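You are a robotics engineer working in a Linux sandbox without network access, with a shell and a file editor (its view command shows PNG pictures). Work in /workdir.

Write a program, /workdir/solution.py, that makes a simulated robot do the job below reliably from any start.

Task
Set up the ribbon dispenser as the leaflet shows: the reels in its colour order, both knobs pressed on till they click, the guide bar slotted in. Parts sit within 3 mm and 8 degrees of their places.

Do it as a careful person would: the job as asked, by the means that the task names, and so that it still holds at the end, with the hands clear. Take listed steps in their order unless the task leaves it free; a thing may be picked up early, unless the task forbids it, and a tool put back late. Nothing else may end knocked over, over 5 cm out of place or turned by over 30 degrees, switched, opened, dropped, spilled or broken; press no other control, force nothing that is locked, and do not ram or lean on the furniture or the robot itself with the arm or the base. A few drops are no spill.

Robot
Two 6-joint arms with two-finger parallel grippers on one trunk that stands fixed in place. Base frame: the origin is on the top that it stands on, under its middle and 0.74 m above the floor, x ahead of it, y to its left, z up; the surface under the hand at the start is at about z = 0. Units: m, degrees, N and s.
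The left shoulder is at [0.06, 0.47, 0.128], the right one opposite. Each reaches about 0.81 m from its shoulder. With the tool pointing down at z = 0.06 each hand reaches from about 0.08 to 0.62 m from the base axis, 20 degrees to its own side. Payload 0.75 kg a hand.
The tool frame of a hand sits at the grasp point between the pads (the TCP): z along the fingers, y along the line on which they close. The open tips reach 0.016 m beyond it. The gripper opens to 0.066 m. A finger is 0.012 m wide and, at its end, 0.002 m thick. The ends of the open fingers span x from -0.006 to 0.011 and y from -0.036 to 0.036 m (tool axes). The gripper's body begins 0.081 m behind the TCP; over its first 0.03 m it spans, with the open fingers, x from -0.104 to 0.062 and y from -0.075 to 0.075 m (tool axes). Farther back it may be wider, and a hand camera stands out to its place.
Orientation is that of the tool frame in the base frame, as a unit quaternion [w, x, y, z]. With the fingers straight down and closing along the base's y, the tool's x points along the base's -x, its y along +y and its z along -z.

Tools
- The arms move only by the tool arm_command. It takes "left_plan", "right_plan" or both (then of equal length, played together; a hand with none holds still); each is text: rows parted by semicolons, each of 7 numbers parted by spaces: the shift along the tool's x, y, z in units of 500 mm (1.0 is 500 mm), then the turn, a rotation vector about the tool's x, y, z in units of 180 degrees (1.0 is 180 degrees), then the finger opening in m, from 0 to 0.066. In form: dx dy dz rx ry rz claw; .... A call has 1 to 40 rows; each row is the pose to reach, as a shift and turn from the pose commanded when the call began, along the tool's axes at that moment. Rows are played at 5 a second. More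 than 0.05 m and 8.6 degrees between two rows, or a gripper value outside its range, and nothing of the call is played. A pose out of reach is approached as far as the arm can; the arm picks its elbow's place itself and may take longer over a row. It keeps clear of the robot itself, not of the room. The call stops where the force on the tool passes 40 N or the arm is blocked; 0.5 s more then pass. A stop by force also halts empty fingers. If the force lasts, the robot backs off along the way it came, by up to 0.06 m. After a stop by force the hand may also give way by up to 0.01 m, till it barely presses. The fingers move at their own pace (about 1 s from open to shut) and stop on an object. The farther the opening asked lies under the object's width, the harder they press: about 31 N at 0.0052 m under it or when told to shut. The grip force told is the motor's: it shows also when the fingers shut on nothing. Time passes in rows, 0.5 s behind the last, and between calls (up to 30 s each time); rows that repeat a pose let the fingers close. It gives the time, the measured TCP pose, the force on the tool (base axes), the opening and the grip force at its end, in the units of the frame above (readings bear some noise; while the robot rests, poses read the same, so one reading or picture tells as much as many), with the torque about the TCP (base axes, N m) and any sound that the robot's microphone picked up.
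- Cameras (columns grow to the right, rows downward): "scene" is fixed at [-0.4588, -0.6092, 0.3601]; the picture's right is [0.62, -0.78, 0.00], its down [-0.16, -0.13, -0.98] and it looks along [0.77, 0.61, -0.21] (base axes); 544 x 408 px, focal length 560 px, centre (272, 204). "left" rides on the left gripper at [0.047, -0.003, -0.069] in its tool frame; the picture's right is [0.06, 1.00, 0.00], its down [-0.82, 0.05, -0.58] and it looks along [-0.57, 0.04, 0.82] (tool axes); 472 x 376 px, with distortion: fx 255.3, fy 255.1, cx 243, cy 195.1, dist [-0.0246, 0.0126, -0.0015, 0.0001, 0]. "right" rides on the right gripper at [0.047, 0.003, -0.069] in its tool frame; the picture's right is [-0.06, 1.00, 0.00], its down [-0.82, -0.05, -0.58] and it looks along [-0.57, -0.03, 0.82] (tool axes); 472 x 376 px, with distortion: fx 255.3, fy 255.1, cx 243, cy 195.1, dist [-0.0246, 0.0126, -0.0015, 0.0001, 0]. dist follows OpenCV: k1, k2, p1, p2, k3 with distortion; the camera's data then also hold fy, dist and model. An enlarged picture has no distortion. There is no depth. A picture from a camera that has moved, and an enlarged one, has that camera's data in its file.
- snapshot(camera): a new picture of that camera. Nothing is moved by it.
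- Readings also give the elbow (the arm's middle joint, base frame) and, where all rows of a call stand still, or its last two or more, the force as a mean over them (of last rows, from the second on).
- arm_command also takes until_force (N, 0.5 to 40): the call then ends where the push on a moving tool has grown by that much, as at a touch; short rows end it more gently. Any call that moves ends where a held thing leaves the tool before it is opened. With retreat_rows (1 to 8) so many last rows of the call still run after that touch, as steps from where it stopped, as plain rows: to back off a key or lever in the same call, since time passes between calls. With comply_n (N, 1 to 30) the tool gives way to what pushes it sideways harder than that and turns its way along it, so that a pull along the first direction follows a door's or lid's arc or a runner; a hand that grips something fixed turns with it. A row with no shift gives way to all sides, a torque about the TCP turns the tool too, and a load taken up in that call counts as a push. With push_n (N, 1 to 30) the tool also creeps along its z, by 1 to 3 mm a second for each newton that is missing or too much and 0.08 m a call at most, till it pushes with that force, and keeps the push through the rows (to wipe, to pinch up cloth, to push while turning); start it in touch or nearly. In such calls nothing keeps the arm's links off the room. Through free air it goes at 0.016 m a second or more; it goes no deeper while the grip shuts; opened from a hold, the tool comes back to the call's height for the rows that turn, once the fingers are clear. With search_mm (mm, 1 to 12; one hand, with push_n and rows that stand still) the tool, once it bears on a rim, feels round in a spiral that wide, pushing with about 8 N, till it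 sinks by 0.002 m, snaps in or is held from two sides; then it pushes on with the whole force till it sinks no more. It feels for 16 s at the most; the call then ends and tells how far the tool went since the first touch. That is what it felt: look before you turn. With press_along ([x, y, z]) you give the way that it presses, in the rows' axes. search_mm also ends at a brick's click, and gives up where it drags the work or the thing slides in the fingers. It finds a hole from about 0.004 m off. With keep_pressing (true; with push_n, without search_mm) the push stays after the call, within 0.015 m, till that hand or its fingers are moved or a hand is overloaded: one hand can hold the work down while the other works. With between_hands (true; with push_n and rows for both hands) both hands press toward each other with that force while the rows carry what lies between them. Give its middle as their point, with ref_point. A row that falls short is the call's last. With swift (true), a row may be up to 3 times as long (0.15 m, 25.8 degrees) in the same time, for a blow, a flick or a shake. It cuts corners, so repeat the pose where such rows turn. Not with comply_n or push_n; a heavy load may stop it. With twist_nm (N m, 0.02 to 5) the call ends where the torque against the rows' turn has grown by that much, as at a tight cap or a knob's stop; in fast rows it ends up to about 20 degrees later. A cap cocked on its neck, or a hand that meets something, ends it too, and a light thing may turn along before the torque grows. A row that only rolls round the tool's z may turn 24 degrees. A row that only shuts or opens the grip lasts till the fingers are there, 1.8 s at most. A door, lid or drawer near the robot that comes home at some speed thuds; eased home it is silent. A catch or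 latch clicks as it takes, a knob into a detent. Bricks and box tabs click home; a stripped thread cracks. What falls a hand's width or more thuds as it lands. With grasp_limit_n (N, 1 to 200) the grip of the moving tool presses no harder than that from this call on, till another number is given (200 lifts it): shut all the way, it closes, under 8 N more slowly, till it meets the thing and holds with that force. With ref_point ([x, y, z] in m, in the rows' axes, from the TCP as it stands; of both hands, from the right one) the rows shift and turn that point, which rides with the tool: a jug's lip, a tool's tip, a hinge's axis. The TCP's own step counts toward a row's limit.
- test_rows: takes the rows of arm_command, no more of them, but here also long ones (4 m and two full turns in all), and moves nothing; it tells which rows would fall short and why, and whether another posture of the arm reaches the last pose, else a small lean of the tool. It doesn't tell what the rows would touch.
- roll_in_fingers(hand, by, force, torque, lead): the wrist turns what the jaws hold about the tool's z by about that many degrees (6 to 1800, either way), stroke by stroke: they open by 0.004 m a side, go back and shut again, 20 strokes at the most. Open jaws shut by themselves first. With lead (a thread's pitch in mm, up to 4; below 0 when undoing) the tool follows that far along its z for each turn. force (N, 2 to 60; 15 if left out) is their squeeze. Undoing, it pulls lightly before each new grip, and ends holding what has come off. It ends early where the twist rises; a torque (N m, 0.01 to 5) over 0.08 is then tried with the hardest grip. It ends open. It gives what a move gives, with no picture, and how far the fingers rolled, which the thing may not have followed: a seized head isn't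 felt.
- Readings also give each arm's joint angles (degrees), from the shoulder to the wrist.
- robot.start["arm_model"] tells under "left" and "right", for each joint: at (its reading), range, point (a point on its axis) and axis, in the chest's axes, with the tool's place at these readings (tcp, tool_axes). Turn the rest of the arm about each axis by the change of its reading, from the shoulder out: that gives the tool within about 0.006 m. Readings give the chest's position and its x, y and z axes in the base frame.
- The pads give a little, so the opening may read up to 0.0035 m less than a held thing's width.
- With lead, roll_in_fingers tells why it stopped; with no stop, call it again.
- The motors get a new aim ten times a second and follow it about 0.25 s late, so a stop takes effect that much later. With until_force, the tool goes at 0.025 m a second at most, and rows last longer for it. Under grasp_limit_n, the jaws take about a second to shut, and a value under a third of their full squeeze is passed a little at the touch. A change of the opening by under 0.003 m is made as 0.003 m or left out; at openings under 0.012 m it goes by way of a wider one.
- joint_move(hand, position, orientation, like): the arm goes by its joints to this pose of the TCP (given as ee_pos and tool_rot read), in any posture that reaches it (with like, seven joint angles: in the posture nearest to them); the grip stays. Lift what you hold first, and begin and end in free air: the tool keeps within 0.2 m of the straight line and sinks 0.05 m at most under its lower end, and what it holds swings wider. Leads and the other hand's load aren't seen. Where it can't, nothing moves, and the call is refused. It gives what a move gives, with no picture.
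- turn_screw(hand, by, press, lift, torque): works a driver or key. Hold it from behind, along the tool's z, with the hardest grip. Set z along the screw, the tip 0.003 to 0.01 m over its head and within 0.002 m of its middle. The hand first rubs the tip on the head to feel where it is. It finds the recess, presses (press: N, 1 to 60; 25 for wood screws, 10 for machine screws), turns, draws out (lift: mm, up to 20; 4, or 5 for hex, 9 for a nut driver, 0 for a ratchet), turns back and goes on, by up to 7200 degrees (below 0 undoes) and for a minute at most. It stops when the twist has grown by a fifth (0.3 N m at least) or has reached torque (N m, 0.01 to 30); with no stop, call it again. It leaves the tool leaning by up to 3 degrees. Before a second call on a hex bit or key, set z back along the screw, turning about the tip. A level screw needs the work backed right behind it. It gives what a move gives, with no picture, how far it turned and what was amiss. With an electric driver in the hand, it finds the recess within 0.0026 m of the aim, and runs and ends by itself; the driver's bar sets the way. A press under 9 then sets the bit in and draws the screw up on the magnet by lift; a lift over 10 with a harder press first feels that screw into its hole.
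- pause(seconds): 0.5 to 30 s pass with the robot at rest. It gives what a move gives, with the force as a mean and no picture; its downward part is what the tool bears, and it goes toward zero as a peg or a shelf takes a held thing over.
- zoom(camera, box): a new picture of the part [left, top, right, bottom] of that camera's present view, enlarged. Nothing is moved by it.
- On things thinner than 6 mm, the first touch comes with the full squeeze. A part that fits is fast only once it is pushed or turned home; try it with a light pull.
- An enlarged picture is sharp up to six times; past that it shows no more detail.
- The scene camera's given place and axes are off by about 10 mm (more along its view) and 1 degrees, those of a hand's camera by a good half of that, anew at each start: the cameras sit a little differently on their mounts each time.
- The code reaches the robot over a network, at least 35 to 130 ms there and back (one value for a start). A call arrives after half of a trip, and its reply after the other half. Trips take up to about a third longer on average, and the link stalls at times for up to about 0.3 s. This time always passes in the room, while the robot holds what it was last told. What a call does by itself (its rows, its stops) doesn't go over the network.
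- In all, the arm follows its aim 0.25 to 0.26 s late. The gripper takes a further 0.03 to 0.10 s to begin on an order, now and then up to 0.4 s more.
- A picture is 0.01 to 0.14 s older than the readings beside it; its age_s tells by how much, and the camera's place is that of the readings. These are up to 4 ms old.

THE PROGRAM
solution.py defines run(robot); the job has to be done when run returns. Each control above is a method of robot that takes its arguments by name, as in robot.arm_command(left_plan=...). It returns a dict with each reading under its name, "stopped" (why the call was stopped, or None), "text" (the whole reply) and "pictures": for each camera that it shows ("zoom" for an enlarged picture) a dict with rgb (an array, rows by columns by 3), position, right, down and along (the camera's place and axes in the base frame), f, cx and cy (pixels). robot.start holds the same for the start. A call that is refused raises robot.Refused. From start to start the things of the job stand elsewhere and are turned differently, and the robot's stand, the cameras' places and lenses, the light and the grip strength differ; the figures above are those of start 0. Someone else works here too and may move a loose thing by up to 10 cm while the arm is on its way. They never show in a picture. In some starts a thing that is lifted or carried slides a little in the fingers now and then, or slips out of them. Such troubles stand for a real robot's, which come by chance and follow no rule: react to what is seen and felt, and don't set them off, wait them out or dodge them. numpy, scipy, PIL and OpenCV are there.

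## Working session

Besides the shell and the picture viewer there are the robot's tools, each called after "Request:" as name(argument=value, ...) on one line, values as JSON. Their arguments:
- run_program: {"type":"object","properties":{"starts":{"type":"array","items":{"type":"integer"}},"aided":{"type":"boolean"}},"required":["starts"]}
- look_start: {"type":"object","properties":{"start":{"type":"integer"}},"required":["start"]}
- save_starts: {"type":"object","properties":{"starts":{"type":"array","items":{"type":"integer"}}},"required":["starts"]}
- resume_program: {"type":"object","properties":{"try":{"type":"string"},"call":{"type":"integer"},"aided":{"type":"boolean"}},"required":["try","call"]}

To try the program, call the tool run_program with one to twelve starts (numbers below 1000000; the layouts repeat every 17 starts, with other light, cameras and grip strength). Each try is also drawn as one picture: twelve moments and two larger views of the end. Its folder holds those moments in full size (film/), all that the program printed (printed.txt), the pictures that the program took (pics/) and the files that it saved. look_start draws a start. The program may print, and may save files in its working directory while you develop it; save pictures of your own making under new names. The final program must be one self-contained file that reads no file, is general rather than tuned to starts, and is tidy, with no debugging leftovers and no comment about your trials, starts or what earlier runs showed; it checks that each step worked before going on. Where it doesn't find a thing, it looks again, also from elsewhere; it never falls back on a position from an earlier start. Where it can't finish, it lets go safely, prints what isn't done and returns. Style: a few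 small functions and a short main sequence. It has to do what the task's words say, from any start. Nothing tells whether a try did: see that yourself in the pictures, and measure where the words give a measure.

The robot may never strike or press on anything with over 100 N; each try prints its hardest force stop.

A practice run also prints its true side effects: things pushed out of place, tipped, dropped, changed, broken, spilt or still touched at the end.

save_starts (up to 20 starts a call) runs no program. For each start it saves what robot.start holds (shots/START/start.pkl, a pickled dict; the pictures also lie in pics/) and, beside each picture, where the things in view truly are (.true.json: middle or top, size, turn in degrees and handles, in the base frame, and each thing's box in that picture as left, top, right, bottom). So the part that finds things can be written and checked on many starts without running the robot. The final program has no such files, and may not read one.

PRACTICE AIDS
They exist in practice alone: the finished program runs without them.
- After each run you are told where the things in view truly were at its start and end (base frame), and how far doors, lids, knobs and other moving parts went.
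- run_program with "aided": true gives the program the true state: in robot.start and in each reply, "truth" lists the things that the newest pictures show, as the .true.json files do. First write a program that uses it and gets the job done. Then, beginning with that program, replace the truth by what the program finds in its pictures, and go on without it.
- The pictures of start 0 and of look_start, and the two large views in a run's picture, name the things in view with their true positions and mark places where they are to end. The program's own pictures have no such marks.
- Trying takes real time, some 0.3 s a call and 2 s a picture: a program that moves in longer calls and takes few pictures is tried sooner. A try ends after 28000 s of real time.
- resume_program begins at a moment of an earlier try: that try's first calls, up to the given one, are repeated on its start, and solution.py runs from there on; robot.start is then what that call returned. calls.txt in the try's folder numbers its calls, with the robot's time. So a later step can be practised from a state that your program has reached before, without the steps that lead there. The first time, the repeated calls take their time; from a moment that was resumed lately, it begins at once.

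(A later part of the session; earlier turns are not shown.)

Request:
run_program(starts=[87,88,90,91,97,98,99,101,103,106], aided=true)

```text
start 87: the program ran to its end; ended at 633 s after 511 calls; force stops 0; side effects: none; picture: runs/024_start87/film.png
truly, at the start (base frame, m): dispenser stand middle [0.286, 0.023, 0.051], turned -46.0 degrees; ribbon reel middle [0.294, 0.413, 0.042], turned -75.0 degrees; ribbon reel middle [0.311, -0.328, 0.042], turned -62.0 degrees; ribbon reel middle [0.452, 0.208, 0.011], turned 149.0 degrees; ribbon reel middle [0.314, -0.569, 0.027], turned 172.0 degrees; ribbon reel middle [0.416, 0.379, 0.042], turned 180.0 degrees; ribbon reel middle [0.424, -0.288, 0.042], turned 34.0 degrees; guide bar middle [0.249, -0.258, 0.028], turned -92.0 degrees; end knob middle [0.286, 0.238, 0.029], turned -1.0 degrees; end knob middle [0.307, -0.19, 0.029], turned 177.0 degrees; reel board middle [0.312, 0.307, 0.01], turned -91.0 degrees; reel and bar board middle [0.329, -0.261, 0.013], turned -92.0 degrees
truly, at the end (base frame, m): dispenser stand middle [0.288, 0.024, 0.051], turned -45.0 degrees; ribbon reel middle [0.25, 0.085, 0.083], turned -46.0 degrees; ribbon reel middle [0.265, 0.069, 0.083], turned -46.0 degrees; ribbon reel middle [0.283, 0.051, 0.083], turned -45.0 degrees; ribbon reel middle [0.315, 0.018, 0.083], turned -46.0 degrees; ribbon reel middle [0.332, 0.001, 0.083], turned -45.0 degrees; ribbon reel middle [0.348, -0.015, 0.083], turned -45.0 degrees; guide bar middle [0.257, -0.006, 0.045], turned -45.0 degrees; end knob middle [0.233, 0.102, 0.084], turned -135.0 degrees; end knob middle [0.365, -0.033, 0.084], turned 45.0 degrees; reel and bar board middle [0.327,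 -0.261, 0.013], turned -92.0 degrees; reel board middle [0.312, 0.307, 0.01], turned -91.0 degrees
The dispenser is set up.

start 88: the program ran to its end; ended at 923 s after 764 calls; force stops 0; side effects: none; picture: runs/024_start88/film.png
truly, at the start (base frame, m): dispenser stand middle [0.291, 0.003, 0.051], turned 170.0 degrees; ribbon reel middle [0.414, 0.42, 0.011], turned 36.0 degrees; ribbon reel middle [0.477, -0.413, 0.042], turned 32.0 degrees; ribbon reel middle [0.349, 0.343, 0.042], turned -12.0 degrees; ribbon reel middle [0.373, -0.345, 0.042], turned -179.0 degrees; ribbon reel middle [0.459, 0.243, 0.042], turned 39.0 degrees; ribbon reel middle [0.498, -0.208, 0.024], turned 45.0 degrees; guide bar middle [0.29, -0.306, 0.028], turned -86.0 degrees; end knob middle [0.338, 0.182, 0.029], turned -2.0 degrees; end knob middle [0.34, -0.232, 0.029], turned -176.0 degrees; reel and bar board middle [0.37, -0.3, 0.013], turned -86.0 degrees; ribbon dispenser leaflet middle [0.613, 0.011, 0.133], turned -92.0 degrees; reel board middle [0.365, 0.251, 0.01], turned -92.0 degrees
truly, at the end (base frame, m): dispenser stand middle [0.285, -0.003, 0.051], turned 168.0 degrees; ribbon reel middle [0.351, -0.032, 0.083], turned 168.0 degrees; ribbon reel middle [0.328, -0.027, 0.083], turned -12.0 degrees; ribbon reel middle [0.304, -0.022, 0.083], turned -12.0 degrees; ribbon reel middle [0.26, -0.013, 0.083], turned 168.0 degrees; ribbon reel middle [0.236, -0.008, 0.083], turned 168.0 degrees; ribbon reel middle [0.214, -0.003, 0.083], turned 168.0 degrees; guide bar middle [0.295, 0.04, 0.045], turned -12.0 degrees; end knob middle [0.375, -0.037, 0.084], turned -102.0 degrees; end knob middle [0.19, 0.002, 0.084], turned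 78.0 degrees; reel board middle [0.363, 0.251, 0.01], turned -92.0 degrees; reel and bar board middle [0.368, -0.3, 0.013], turned -86.0 degrees
Trying again: the red reel is not where it was
Trying again: the knob did not go onto the rod
The dispenser is set up.

start 90: the program ran to its end; ended at 722 s after 614 calls; force stops 0; side effects: none; picture: runs/024_start90/film.png
truly, at the start (base frame, m): dispenser stand middle [0.253, -0.005, 0.051], turned 26.0 degrees; ribbon reel middle [0.383, 0.297, 0.044], turned 27.0 degrees; ribbon reel middle [0.4, -0.284, 0.042], turned -1.0 degrees; ribbon reel middle [0.295, 0.395, 0.042], turned -124.0 degrees; ribbon reel middle [0.349, -0.401, 0.042], turned 88.0 degrees; ribbon reel middle [0.418, 0.224, 0.042], turned 159.0 degrees; ribbon reel middle [0.317, -0.314, 0.042], turned -178.0 degrees; guide bar middle [0.227, -0.288, 0.028], turned -92.0 degrees; end knob middle [0.307, 0.23, 0.029], turned -5.0 degrees; end knob middle [0.284, -0.22, 0.029], turned 178.0 degrees; ribbon dispenser leaflet middle [0.58, 0.0, 0.133], turned -90.0 degrees; reel and bar board middle [0.307, -0.291, 0.013], turned -92.0 degrees; reel board middle [0.337, 0.297, 0.01], turned -95.0 degrees
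truly, at the end (base frame, m): dispenser stand middle [0.252, -0.006, 0.051], turned 25.0 degrees; ribbon reel middle [0.182, -0.022, 0.083], turned -154.0 degrees; ribbon reel middle [0.204, -0.012, 0.083], turned 26.0 degrees; ribbon reel middle [0.224, -0.002, 0.083], turned 25.0 degrees; ribbon reel middle [0.266, 0.017, 0.083], turned 25.0 degrees; ribbon reel middle [0.287, 0.027, 0.083], turned -155.0 degrees; ribbon reel middle [0.309, 0.038, 0.083], turned -155.0 degrees; guide bar middle [0.271, -0.045, 0.045], turned -155.0 degrees; end knob middle [0.331, 0.048, 0.084], turned 115.0 degrees; end knob middle [0.16, -0.032, 0.084], turned 115.0 degrees; reel and bar board middle [0.306, -0.291, 0.013], turned -92.0 degrees; reel board middle [0.337, 0.297, 0.01], turned -95.0 degrees
Trying again: the purple reel does not stay in its seat
The dispenser is set up.

start 91: the program ran to its end; ended at 634 s after 506 calls; force stops 0; side effects: none; picture: runs/024_start91/film.png
truly, at the start (base frame, m): dispenser stand middle [0.303, 0.016, 0.051], turned 167.0 degrees; ribbon reel middle [0.325, 0.481, 0.042], turned -130.0 degrees; ribbon reel middle [0.472, -0.28, 0.042], turned -9.0 degrees; ribbon reel middle [0.332, 0.247, 0.042], turned -84.0 degrees; ribbon reel middle [0.356, -0.234, 0.042], turned 102.0 degrees; ribbon reel middle [0.427, 0.409, 0.042], turned -175.0 degrees; ribbon reel middle [0.368, -0.319, 0.042], turned 136.0 degrees; guide bar middle [0.298, -0.27, 0.028], turned -82.0 degrees; end knob middle [0.33, 0.286, 0.029], turned 4.0 degrees; end knob middle [0.344, -0.194, 0.029], turned -173.0 degrees; reel and bar board middle [0.378, -0.26, 0.013], turned -82.0 degrees; ribbon dispenser leaflet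 middle [0.621, 0.02, 0.133], turned -90.0 degrees; reel board middle [0.351, 0.357, 0.01], turned -87.0 degrees
truly, at the end (base frame, m): dispenser stand middle [0.303, 0.016, 0.051], turned 167.0 degrees; ribbon reel middle [0.367, -0.014, 0.083], turned -13.0 degrees; ribbon reel middle [0.345, -0.009, 0.083], turned -12.0 degrees; ribbon reel middle [0.323, -0.004, 0.083], turned -13.0 degrees; ribbon reel middle [0.277, 0.006, 0.083], turned -13.0 degrees; ribbon reel middle [0.255, 0.011, 0.083], turned -13.0 degrees; ribbon reel middle [0.232, 0.017, 0.083], turned -13.0 degrees; guide bar middle [0.313, 0.059, 0.045], turned -13.0 degrees; end knob middle [0.207, 0.022, 0.084], turned -103.0 degrees; end knob middle [0.391, -0.02, 0.084], turned 77.0 degrees; reel board middle [0.351, 0.357, 0.01], turned -87.0 degrees; reel and bar board middle [0.377, -0.26, 0.013], turned -82.0 degrees
The dispenser is set up.

start 97: the program ran to its end; ended at 630 s after 546 calls; force stops 0; side effects: none; picture: runs/024_start97/film.png
truly, at the start (base frame, m): dispenser stand middle [0.225, 0.028, 0.051], turned 47.0 degrees; ribbon reel middle [0.416, 0.237, 0.024], turned 149.0 degrees; ribbon reel middle [0.37, -0.266, 0.042], turned -99.0 degrees; ribbon reel middle [0.384, 0.372, 0.041], turned -22.0 degrees; ribbon reel middle [0.367, -0.377, 0.042], turned -42.0 degrees; ribbon reel middle [0.246, 0.436, 0.042], turned -46.0 degrees; ribbon reel middle [0.268, -0.159, 0.042], turned 62.0 degrees; guide bar middle [0.198, -0.288, 0.028], turned -87.0 degrees; end knob middle [0.256, 0.242, 0.029], turned 1.0 degrees; end knob middle [0.25, -0.216, 0.029], turned -178.0 degrees; ribbon dispenser leaflet middle [0.525, 0.015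, 0.133], turned -90.0 degrees; reel and bar board middle [0.278, -0.284, 0.013], turned -87.0 degrees; reel board middle [0.28, 0.312, 0.01], turned -90.0 degrees
truly, at the end (base frame, m): dispenser stand middle [0.223, 0.027, 0.051], turned 44.0 degrees; ribbon reel middle [0.162, -0.011, 0.083], turned 44.0 degrees; ribbon reel middle [0.18, 0.006, 0.083], turned -136.0 degrees; ribbon reel middle [0.196, 0.022, 0.083], turned -136.0 degrees; ribbon reel middle [0.228, 0.053, 0.083], turned 44.0 degrees; ribbon reel middle [0.246, 0.07, 0.083], turned 44.0 degrees; ribbon reel middle [0.263, 0.087, 0.083], turned 44.0 degrees; guide bar middle [0.254, -0.005, 0.045], turned -136.0 degrees; end knob middle [0.281, 0.104, 0.084], turned -46.0 degrees; end knob middle [0.145, -0.027, 0.084], turned -46.0 degrees; reel and bar board middle [0.276, -0.284, 0.013], turned -88.0 degrees; reel board middle [0.276, 0.312, 0.01], turned -90.0 degrees
The dispenser is set up.

start 98: the program ran to its end; ended at 584 s after 484 calls; force stops 0; side effects: none; picture: runs/024_start98/film.png
truly, at the start (base frame, m): dispenser stand middle [0.315, 0.015, 0.051], turned -90.0 degrees; ribbon reel middle [0.571, 0.372, 0.027], turned -84.0 degrees; ribbon reel middle [0.411, -0.2, 0.042], turned 171.0 degrees; ribbon reel middle [0.41, 0.218, 0.042], turned -65.0 degrees; ribbon reel middle [0.376, -0.356, 0.042], turned -150.0 degrees; ribbon reel middle [0.406, 0.441, 0.042], turned -12.0 degrees; ribbon reel middle [0.326, -0.116, 0.024], turned -90.0 degrees; guide bar middle [0.232, -0.257, 0.028], turned -105.0 degrees; end knob middle [0.283, 0.254, 0.029], turned 3.0 degrees; end knob middle [0.303, -0.204, 0.029], turned 165.0 degrees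; ribbon dispenser leaflet middle [0.576, -0.02, 0.133], turned -91.0 degrees; reel and bar board middle [0.309, -0.277, 0.013], turned -105.0 degrees; reel board middle [0.304, 0.324, 0.01], turned -88.0 degrees
truly, at the end (base frame, m): dispenser stand middle [0.317, 0.015, 0.051], turned -90.0 degrees; ribbon reel middle [0.332, 0.085, 0.083], turned -90.0 degrees; ribbon reel middle [0.331, 0.062, 0.083], turned -90.0 degrees; ribbon reel middle [0.332, 0.039, 0.083], turned -90.0 degrees; ribbon reel middle [0.331, -0.007, 0.083], turned -90.0 degrees; ribbon reel middle [0.331, -0.031, 0.083], turned -90.0 degrees; ribbon reel middle [0.331, -0.055, 0.083], turned -91.0 degrees; guide bar middle [0.273, 0.016, 0.045], turned -90.0 degrees; end knob middle [0.332, 0.11, 0.084], turned 0.0 degrees; end knob middle [0.331, -0.079, 0.084], turned 0.0 degrees; reel and bar board middle [0.309, -0.277, 0.013], turned -105.0 degrees; reel board middle [0.304, 0.324, 0.01], turned -88.0 degrees
The dispenser is set up.

start 99: the program ran to its end; ended at 596 s after 534 calls; force stops 0; side effects: none; picture: runs/024_start99/film.png
truly, at the start (base frame, m): dispenser stand middle [0.219, 0.066, 0.051], turned -69.0 degrees; ribbon reel middle [0.428, 0.479, 0.011], turned -40.0 degrees; ribbon reel middle [0.357, -0.354, 0.042], turned 100.0 degrees; ribbon reel middle [0.228, 0.468, 0.042], turned 152.0 degrees; ribbon reel middle [0.506, -0.29, 0.027], turned 92.0 degrees; ribbon reel middle [0.239, 0.241, 0.042], turned 97.0 degrees; ribbon reel middle [0.357, -0.123, 0.042], turned 23.0 degrees; guide bar middle [0.181, -0.239, 0.028], turned -92.0 degrees; end knob middle [0.239, -0.172, 0.029], turned 177.0 degrees; ribbon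 dispenser leaflet middle [0.512, 0.13, 0.133], turned -87.0 degrees; reel and bar board middle [0.261, -0.243, 0.013], turned -92.0 degrees; reel board middle [0.271, 0.355, 0.01], turned -92.0 degrees
truly, at the end (base frame, m): dispenser stand middle [0.221, 0.061, 0.051], turned -70.0 degrees; ribbon reel middle [0.211, 0.131, 0.083], turned 110.0 degrees; ribbon reel middle [0.219, 0.109, 0.083], turned 110.0 degrees; ribbon reel middle [0.228, 0.087, 0.083], turned 110.0 degrees; ribbon reel middle [0.243, 0.044, 0.083], turned 110.0 degrees; ribbon reel middle [0.251, 0.023, 0.083], turned 110.0 degrees; ribbon reel middle [0.26, -0.001, 0.083], turned -70.0 degrees; guide bar middle [0.18, 0.046, 0.045], turned -70.0 degrees; end knob middle [0.203, 0.154, 0.084], turned -160.0 degrees; end knob middle [0.268, -0.023, 0.084], turned -160.0 degrees; reel board middle [0.271, 0.355, 0.01], turned -92.0 degrees; reel and bar board middle [0.261, -0.243, 0.013], turned -93.0 degrees; ribbon dispenser leaflet middle [0.512, 0.13, 0.133], turned -87.0 degrees
The dispenser is set up.

start 101: the program ran to its end; ended at 750 s after 574 calls; force stops 0; side effects: none; picture: runs/024_start101/film.png
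truly, at the start (base frame, m): dispenser stand middle [0.271, 0.043, 0.051], turned 8.0 degrees; ribbon reel middle [0.306, 0.526, 0.011], turned -131.0 degrees; ribbon reel middle [0.412, -0.157, 0.021], turned -157.0 degrees; ribbon reel middle [0.405, 0.222, 0.018], turned 171.0 degrees; ribbon reel middle [0.255, -0.317, 0.042], turned -153.0 degrees; ribbon reel middle [0.259, -0.097, 0.042], turned -1.0 degrees; guide bar middle [0.195, -0.22, 0.028], turned -90.0 degrees; end knob middle [0.247, 0.281, 0.029], turned -2.0 degrees; end knob middle [0.251, -0.15, 0.029], turned 180.0 degrees; ribbon dispenser leaflet middle [0.525, 0.065, 0.133], turned -90.0 degrees; reel and bar board middle [0.275, -0.22, 0.013], turned -90.0 degrees; reel board middle [0.274, 0.349, 0.01], turned -92.0 degrees
truly, at the end (base frame, m): dispenser stand middle [0.27, 0.04, 0.051], turned 7.0 degrees; ribbon reel middle [0.198, 0.047, 0.083], turned 7.0 degrees; ribbon reel middle [0.221, 0.05, 0.083], turned -173.0 degrees; ribbon reel middle [0.246, 0.053, 0.083], turned 7.0 degrees; ribbon reel middle [0.292, 0.058, 0.083], turned -173.0 degrees; ribbon reel middle [0.314, 0.06, 0.083], turned -173.0 degrees; ribbon reel middle [0.339, 0.064, 0.083], turned 6.0 degrees; guide bar middle [0.275, -0.003, 0.045], turned -173.0 degrees; end knob middle [0.362, 0.066, 0.084], turned 97.0 degrees; end knob middle [0.174, 0.044, 0.084], turned -83.0 degrees; reel board middle [0.273, 0.349, 0.01], turned -93.0 degrees; reel and bar board middle [0.275, -0.22, 0.013], turned -90.0 degrees
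The dispenser is set up.

start 103: the program ran to its end; ended at 680 s after 544 calls; force stops 0; side effects: none; picture: runs/024_start103/film.png
truly, at the start (base frame, m): dispenser stand middle [0.296, 0.065, 0.051], turned 174.0 degrees; ribbon reel middle [0.39, 0.402, 0.042], turned -51.0 degrees; ribbon reel middle [0.243, -0.304, 0.042], turned -34.0 degrees; ribbon reel middle [0.25, 0.406, 0.042], turned -180.0 degrees; ribbon reel middle [0.253, -0.137, 0.042], turned 65.0 degrees; ribbon reel middle [0.428, 0.295, 0.011], turned -115.0 degrees; ribbon reel middle [0.411, -0.146, 0.021], turned -170.0 degrees; guide bar middle [0.195, -0.27, 0.028], turned -90.0 degrees; end knob middle [0.24, 0.256, 0.029], turned -11.0 degrees; end knob middle [0.25, -0.201, 0.029], turned 180.0 degrees; reel and bar board middle [0.275, -0.27, 0.013], turned -90.0 degrees; ribbon dispenser leaflet middle [0.529, -0.006, 0.133], turned -90.0 degrees; reel board middle [0.277, 0.32, 0.01], turned -101.0 degrees
truly, at the end (base frame, m): dispenser stand middle [0.297, 0.064, 0.051], turned 174.0 degrees; ribbon reel middle [0.364, 0.042, 0.083], turned -6.0 degrees; ribbon reel middle [0.342, 0.044, 0.083], turned -6.0 degrees; ribbon reel middle [0.317, 0.047, 0.083], turned 174.0 degrees; ribbon reel middle [0.273, 0.051, 0.083], turned -5.0 degrees; ribbon reel middle [0.249, 0.053, 0.083], turned -6.0 degrees; ribbon reel middle [0.226, 0.056, 0.083], turned 174.0 degrees; guide bar middle [0.301, 0.107, 0.045], turned 175.0 degrees; end knob middle [0.201, 0.058, 0.084], turned 85.0 degrees; end knob middle [0.389, 0.04, 0.084], turned 84.0 degrees; reel board middle [0.277, 0.32, 0.01], turned -101.0 degrees; reel and bar board middle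 [0.275, -0.27, 0.013], turned -90.0 degrees
The dispenser is set up.

start 106: the program ran to its end; ended at 703 s after 540 calls; force stops 0; side effects: none; picture: runs/024_start106/film.png
truly, at the start (base frame, m): dispenser stand middle [0.288, 0.023, 0.051], turned 111.0 degrees; ribbon reel middle [0.282, 0.433, 0.042], turned 133.0 degrees; ribbon reel middle [0.383, -0.326, 0.042], turned 96.0 degrees; ribbon reel middle [0.451, 0.229, 0.011], turned -44.0 degrees; ribbon reel middle [0.462, -0.242, 0.011], turned -48.0 degrees; ribbon reel middle [0.468, 0.375, 0.011], turned 141.0 degrees; ribbon reel middle [0.446, -0.192, 0.011], turned 85.0 degrees; guide bar middle [0.223, -0.283, 0.028], turned -94.0 degrees; end knob middle [0.284, 0.261, 0.029], turned -5.0 degrees; end knob middle [0.283, -0.217, 0.029], turned 176.0 degrees; reel and bar board middle [0.303, -0.288, 0.013], turned -94.0 degrees; ribbon dispenser leaflet middle [0.571, 0.031, 0.133], turned -91.0 degrees; reel board middle [0.314, 0.328, 0.01], turned -95.0 degrees
truly, at the end (base frame, m): dispenser stand middle [0.288, 0.022, 0.051], turned 111.0 degrees; ribbon reel middle [0.299, -0.048, 0.083], turned 111.0 degrees; ribbon reel middle [0.291, -0.027, 0.083], turned -69.0 degrees; ribbon reel middle [0.282, -0.005, 0.083], turned 112.0 degrees; ribbon reel middle [0.266, 0.038, 0.083], turned 111.0 degrees; ribbon reel middle [0.257, 0.06, 0.083], turned 111.0 degrees; ribbon reel middle [0.248, 0.083, 0.083], turned 111.0 degrees; guide bar middle [0.329, 0.038, 0.045], turned -69.0 degrees; end knob middle [0.24, 0.105, 0.084], turned 21.0 degrees; end knob middle [0.308, -0.072, 0.084], turned 21.0 degrees; reel board middle [0.312, 0.328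, 0.01], turned -95.0 degrees; reel and bar board middle [0.302, -0.288, 0.013], turned -94.0 degrees
The dispenser is set up.
```

```bash
cd /workdir && ls && wc -l src/*.py
```

```text
dv.py
e1.py
e2.py
e3.py
e4.py
e5.py
e6.py
ed.py
kin.py
mk.sh
mont.py
old
pics
plot.py
res.py
runs
sc.py
sh.py
shapefit.py
shots
solution.py
src
start0
sv.py
t11.py
t12.py
t13.py
t14.py
t15.py
t16.py
t17.py
t18.py
t19.py
t2.py
t20.py
t21.py
t22.py
t23.py
t24.py
t25.py
t26.py
t27.py
t27b.py
t28.py
t29.py
t3.py
t30.py
t31.py
t32.py
t33.py
t34.py
t35.py
t36.py
t37.py
t38.py
t39.py
t40.py
t41.py
t42.py
t43.py
t44.py
t45.py
t46.py
t47.py
t48.py
t49.py
t50.py
t51.py
t52.py
t53.py
t54.py
t55.py
t56.py
t57.py
t58.py
t59.py
t6.py
t60.py
t61.py
t62.py
t63.py
util.py
v
  109 src/a_geom.py
  167 src/b_view.py
  116 src/c_shapes.py
   45 src/d_kin.py
  149 src/e_arm.py
  164 src/f_cell.py
  378 src/g_see.py
   96 src/h_plan.py
  255 src/i_do.py
   73 src/j_main.py
   54 src/x_dev.py
   14 src/y5.py
    8 src/y6.py
   23 src/y7.py
 1651 total
```

```bash
cd /workdir && cat src/j_main.py src/x_dev.py; grep -n "# dev" src/*.py
```

```text
# ---------------------------------------------------------------- the job

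def put_aside(cell, arm):
    """Set the held part down on a free spot of the table."""
    part = arm.held
    if cell.off_seat(part)[1] < 12:
        bring(cell, arm, part.depth + 10)
    arm.reach(nudged(arm.tool, 0.03 * Z))
    for _, T in sorted(resting_places(cell, part), key=lambda place: place[0] + 3 * length((place[1] - arm.tool)[:3, 3])):
        if best_turn(cell, arm, part, arm.in_hand, [T], 6)[1] is not None:
            return set_down(cell, arm, T)


def free_hands(cell):
    """Leave what the hands hold where it is safe, draw them back and park them."""
    for arm in cell.arms:
        arm.push = 0 * X
        with suppress(Trouble):
            if arm.held and arm.width > arm.held.width / 3 and not cell.engaged(arm.held):
                put_aside(cell, arm)
        with suppress(Trouble):
            arm.held = None
            arm.grip(min(arm.width + 0.012, OPEN))
            if arm.tool[2, 3] < 0.2:
                arm.reach(backed(arm.tool, 0.06))
    for arm in cell.arms:
        with suppress(Trouble, arm.robot.Refused):
            arm.claw = OPEN
            arm.take_over()
            park(cell, arm)


def assemble(cell):
    """Do the leaflet's steps in their order, passing over those that are done."""
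    for reel in cell.reels * 2:
        place(cell, reel)
    share_knobs(cell)
    for knob in cell.knobs:
        place(cell, knob)
    if not clicked(cell):
        press_knobs(cell)
        save(cell)  # dev
    place(cell, cell.bar)


def undone(cell):
    return [f'the {part.name} is not in its place' for part in cell.parts if not cell.seated(part, 1.5)] \
        + ['the knobs have not both clicked'] * (not clicked(cell))


def run(robot):
    cell = begin(robot)  # dev: cell = Cell(robot)
    for attempt in range(12):  # dev: for _ in range(12):
        try:
            free_hands(cell)
            if cell.bar.seat is None:
                get_bearings(cell)
                read_leaflet(cell)
                save(cell)  # dev
            elif attempt:  # dev: else:
                look_again(cell, SURVEY + SECOND_SURVEY * any(part.pose is None for part in cell.parts))
            assemble(cell)
            faults = undone(cell)
        except (Trouble, robot.Refused) as trouble:
            faults = [str(trouble), *undone(cell)]
        if not faults:
            break
        log('TROUBLE', faults[0])  # dev
        print('Trying again:', faults[0])
    free_hands(cell)
    print('Not done: ' + '; '.join(faults) if faults else 'The dispenser is set up.')


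import pickle, time, traceback
np.set_printoptions(precision=3, suppress=True, linewidth=170)
U6 = np.r_[[MM] * 3, [DEG] * 3]
class Rec:
    it = None
    def __init__(s, robot):
        s.r = robot; s.start = robot.start; s.Refused = robot.Refused; s.f = open('log.pkl', 'wb'); s.last = robot.start; s.n = 0; s.np = len(robot.start.get('pictures', {})) - 1
        s.t = open('log.txt', 'w'); Rec.it = s
        pickle.dump(('start', {}, robot.start), s.f)
    def note(s, k, v):
        pickle.dump(('note', k, v), s.f); s.f.flush()
    def __getattr__(s, name):
        def call(**kw):
            r = getattr(s.r, name)(**kw); s.n += 1; s.np += len(r.get('pictures', {}))
            if 'left_ee_pos' in r: s.last = r
            pickle.dump((name, kw, r), s.f); s.f.flush()
            for line in r['text'].splitlines():
                if any(w in line.lower() for w in ('sound', 'click', 'thud', 'heard')): log('  SOUND', line[:200])
            return r
        return call
def log(*a, show=None):
    s = Rec.it; print('%4.0fs c%d p%d' % (s.last['time_s'], s.n, s.np), *a, file=s.t, flush=True)
    if show: s.note('show', (s.np, [(t.name, T) for t, T in show]))
_look = Arm.look
def look(self, *a, **k):
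    v = _look(self, *a, **k); Rec.it.note('view', (Rec.it.np, dict(camera=v.camera, gains=self.gains, masks=[m.pose for m in v.masks], tool=self.tool, things=[(t.name, t.pose) for t in self.things])))
    return v
Arm.look = look
def save(cell):
    Rec.it.note('cell', (Rec.it.n, dict(arms=[{k: v for k, v in vars(a).items() if k not in ('robot', 'things', 'held')} for a in cell.arms],
        things=[{k: v for k, v in vars(t).items() if k in ('name', 'pose', 'seat', 'way', 'depth', 'slack')} for t in cell.things])))
    log('SAVE')
def restore(robot):
    import base64, zlib
    d = pickle.loads(zlib.decompress(base64.b64decode(STATE)))
    def init(self, robot, side, things):
        vars(self).update(d['arms'][side == 'right'], robot=robot, things=things, held=None)
    Arm.__init__ = init; cell = Cell(robot)
    cell.things += [Thing('board', BOARD, wood, BOARD + RAILS) for t in d['things'] if t['name'] == 'board']
    for t, v in zip(cell.things, d['things']): vars(t).update(v)
    cell.reels.sort(key=lambda reel: abs(reel.seat[0, 3]))
    return cell
def begin(robot):
    robot = Rec(robot)
    if 'STATE' in globals(): return restore(robot)
    return Cell(robot)
_zoom = Arm.zoom
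def zoom(self, view, *a):
    v = _zoom(self, view, *a)
    if v is not view: Rec.it.note('view', (Rec.it.np, dict(camera=v.camera, gains=self.gains, masks=[m.pose for m in v.masks], tool=self.tool, things=[(t.name, t.pose) for t in self.things])))
    return v
Arm.zoom = zoom
src/e_arm.py:88:                log('    miss', ((self.tool - T)[:3, 3] / MM).round(1), self.heading)  # dev
src/f_cell.py:125:            log('RESYNC', arm.side, ((arm.aim + SAG * own_load(arm.q) - arm.read) / DEG).round(1))  # dev
src/g_see.py:95:    log('calibration', len(sightings), result.fun[24:].std().round(2))  # dev
src/g_see.py:245:        log('found', part.name, '%.2f' % quality, T is not None and T[:3, [3, 0]].T.ravel())  # dev
src/g_see.py:254:    log('  stand', '%.2f' % quality, (gap(cell.stand.pose, T) / U6).round(1), show=[(cell.stand, T)])  # dev
src/g_see.py:330:            log('  inspect', part.name, '%.2f' % quality, part.pose is not None and np.round(cell.off_seat(part), 1), show=[(part, T)])  # dev
src/g_see.py:344:        log('  examine %.2f %.2f hole %.2f' % (facing[0], away[0], hole), T[:3, 0] @ unit(view.eye - place), show=[(knob, T)])  # dev
src/h_plan.py:59:            log('press', a[0], b[0], a[2][:3, 0], b[2][:3, 0])  # dev
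src/h_plan.py:95:    log('move', part.name, chosen[1].side, 'cost %.1f' % best, 'pitch %.0f' % (np.arctan2(chosen[2][0, 2], chosen[2][0, 0]) / DEG), stop is not None and stop[:3, 3])  # dev
src/i_do.py:12:        log('  see', '%.2f' % quality, (gap(part.pose, T) / U6).round(1), show=[(part, T)])  # dev
src/i_do.py:18:    log('  grip', arm.width, (gap(T @ turned @ inv(hold), arm.tool) / U6).round(1))  # dev
src/i_do.py:43:    log('  hold', '%.2f' % quality, (gap(arm.in_hand, inv(arm.tool) @ T) / U6).round(1), show=[(part, T)])  # dev
src/i_do.py:98:    log('  off', np.round(cell.off_seat(arm.held), 1))  # dev
src/i_do.py:128:    log('  rock', np.round(cell.off_seat(arm.held), 1), Rec.it.last[arm.side + '_force'])  # dev
src/i_do.py:129:    arm.held.round or arm.look()  # dev
src/i_do.py:155:        arm.look(); log('  rock dip')  # dev
src/i_do.py:207:        save(cell)  # dev
src/i_do.py:236:        log('F', force, *[(gap(T, arm.tool) / U6).round(1) for arm, T in tools(0).items()], Rec.it.last['left_force'], Rec.it.last['right_force'])  # dev
src/j_main.py:44:        save(cell)  # dev
src/j_main.py:54:    cell = begin(robot)  # dev: cell = Cell(robot)
src/j_main.py:55:    for attempt in range(12):  # dev: for _ in range(12):
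src/j_main.py:61:                save(cell)  # dev
src/j_main.py:62:            elif attempt:  # dev: else:
src/j_main.py:70:        log('TROUBLE', faults[0])  # dev
```

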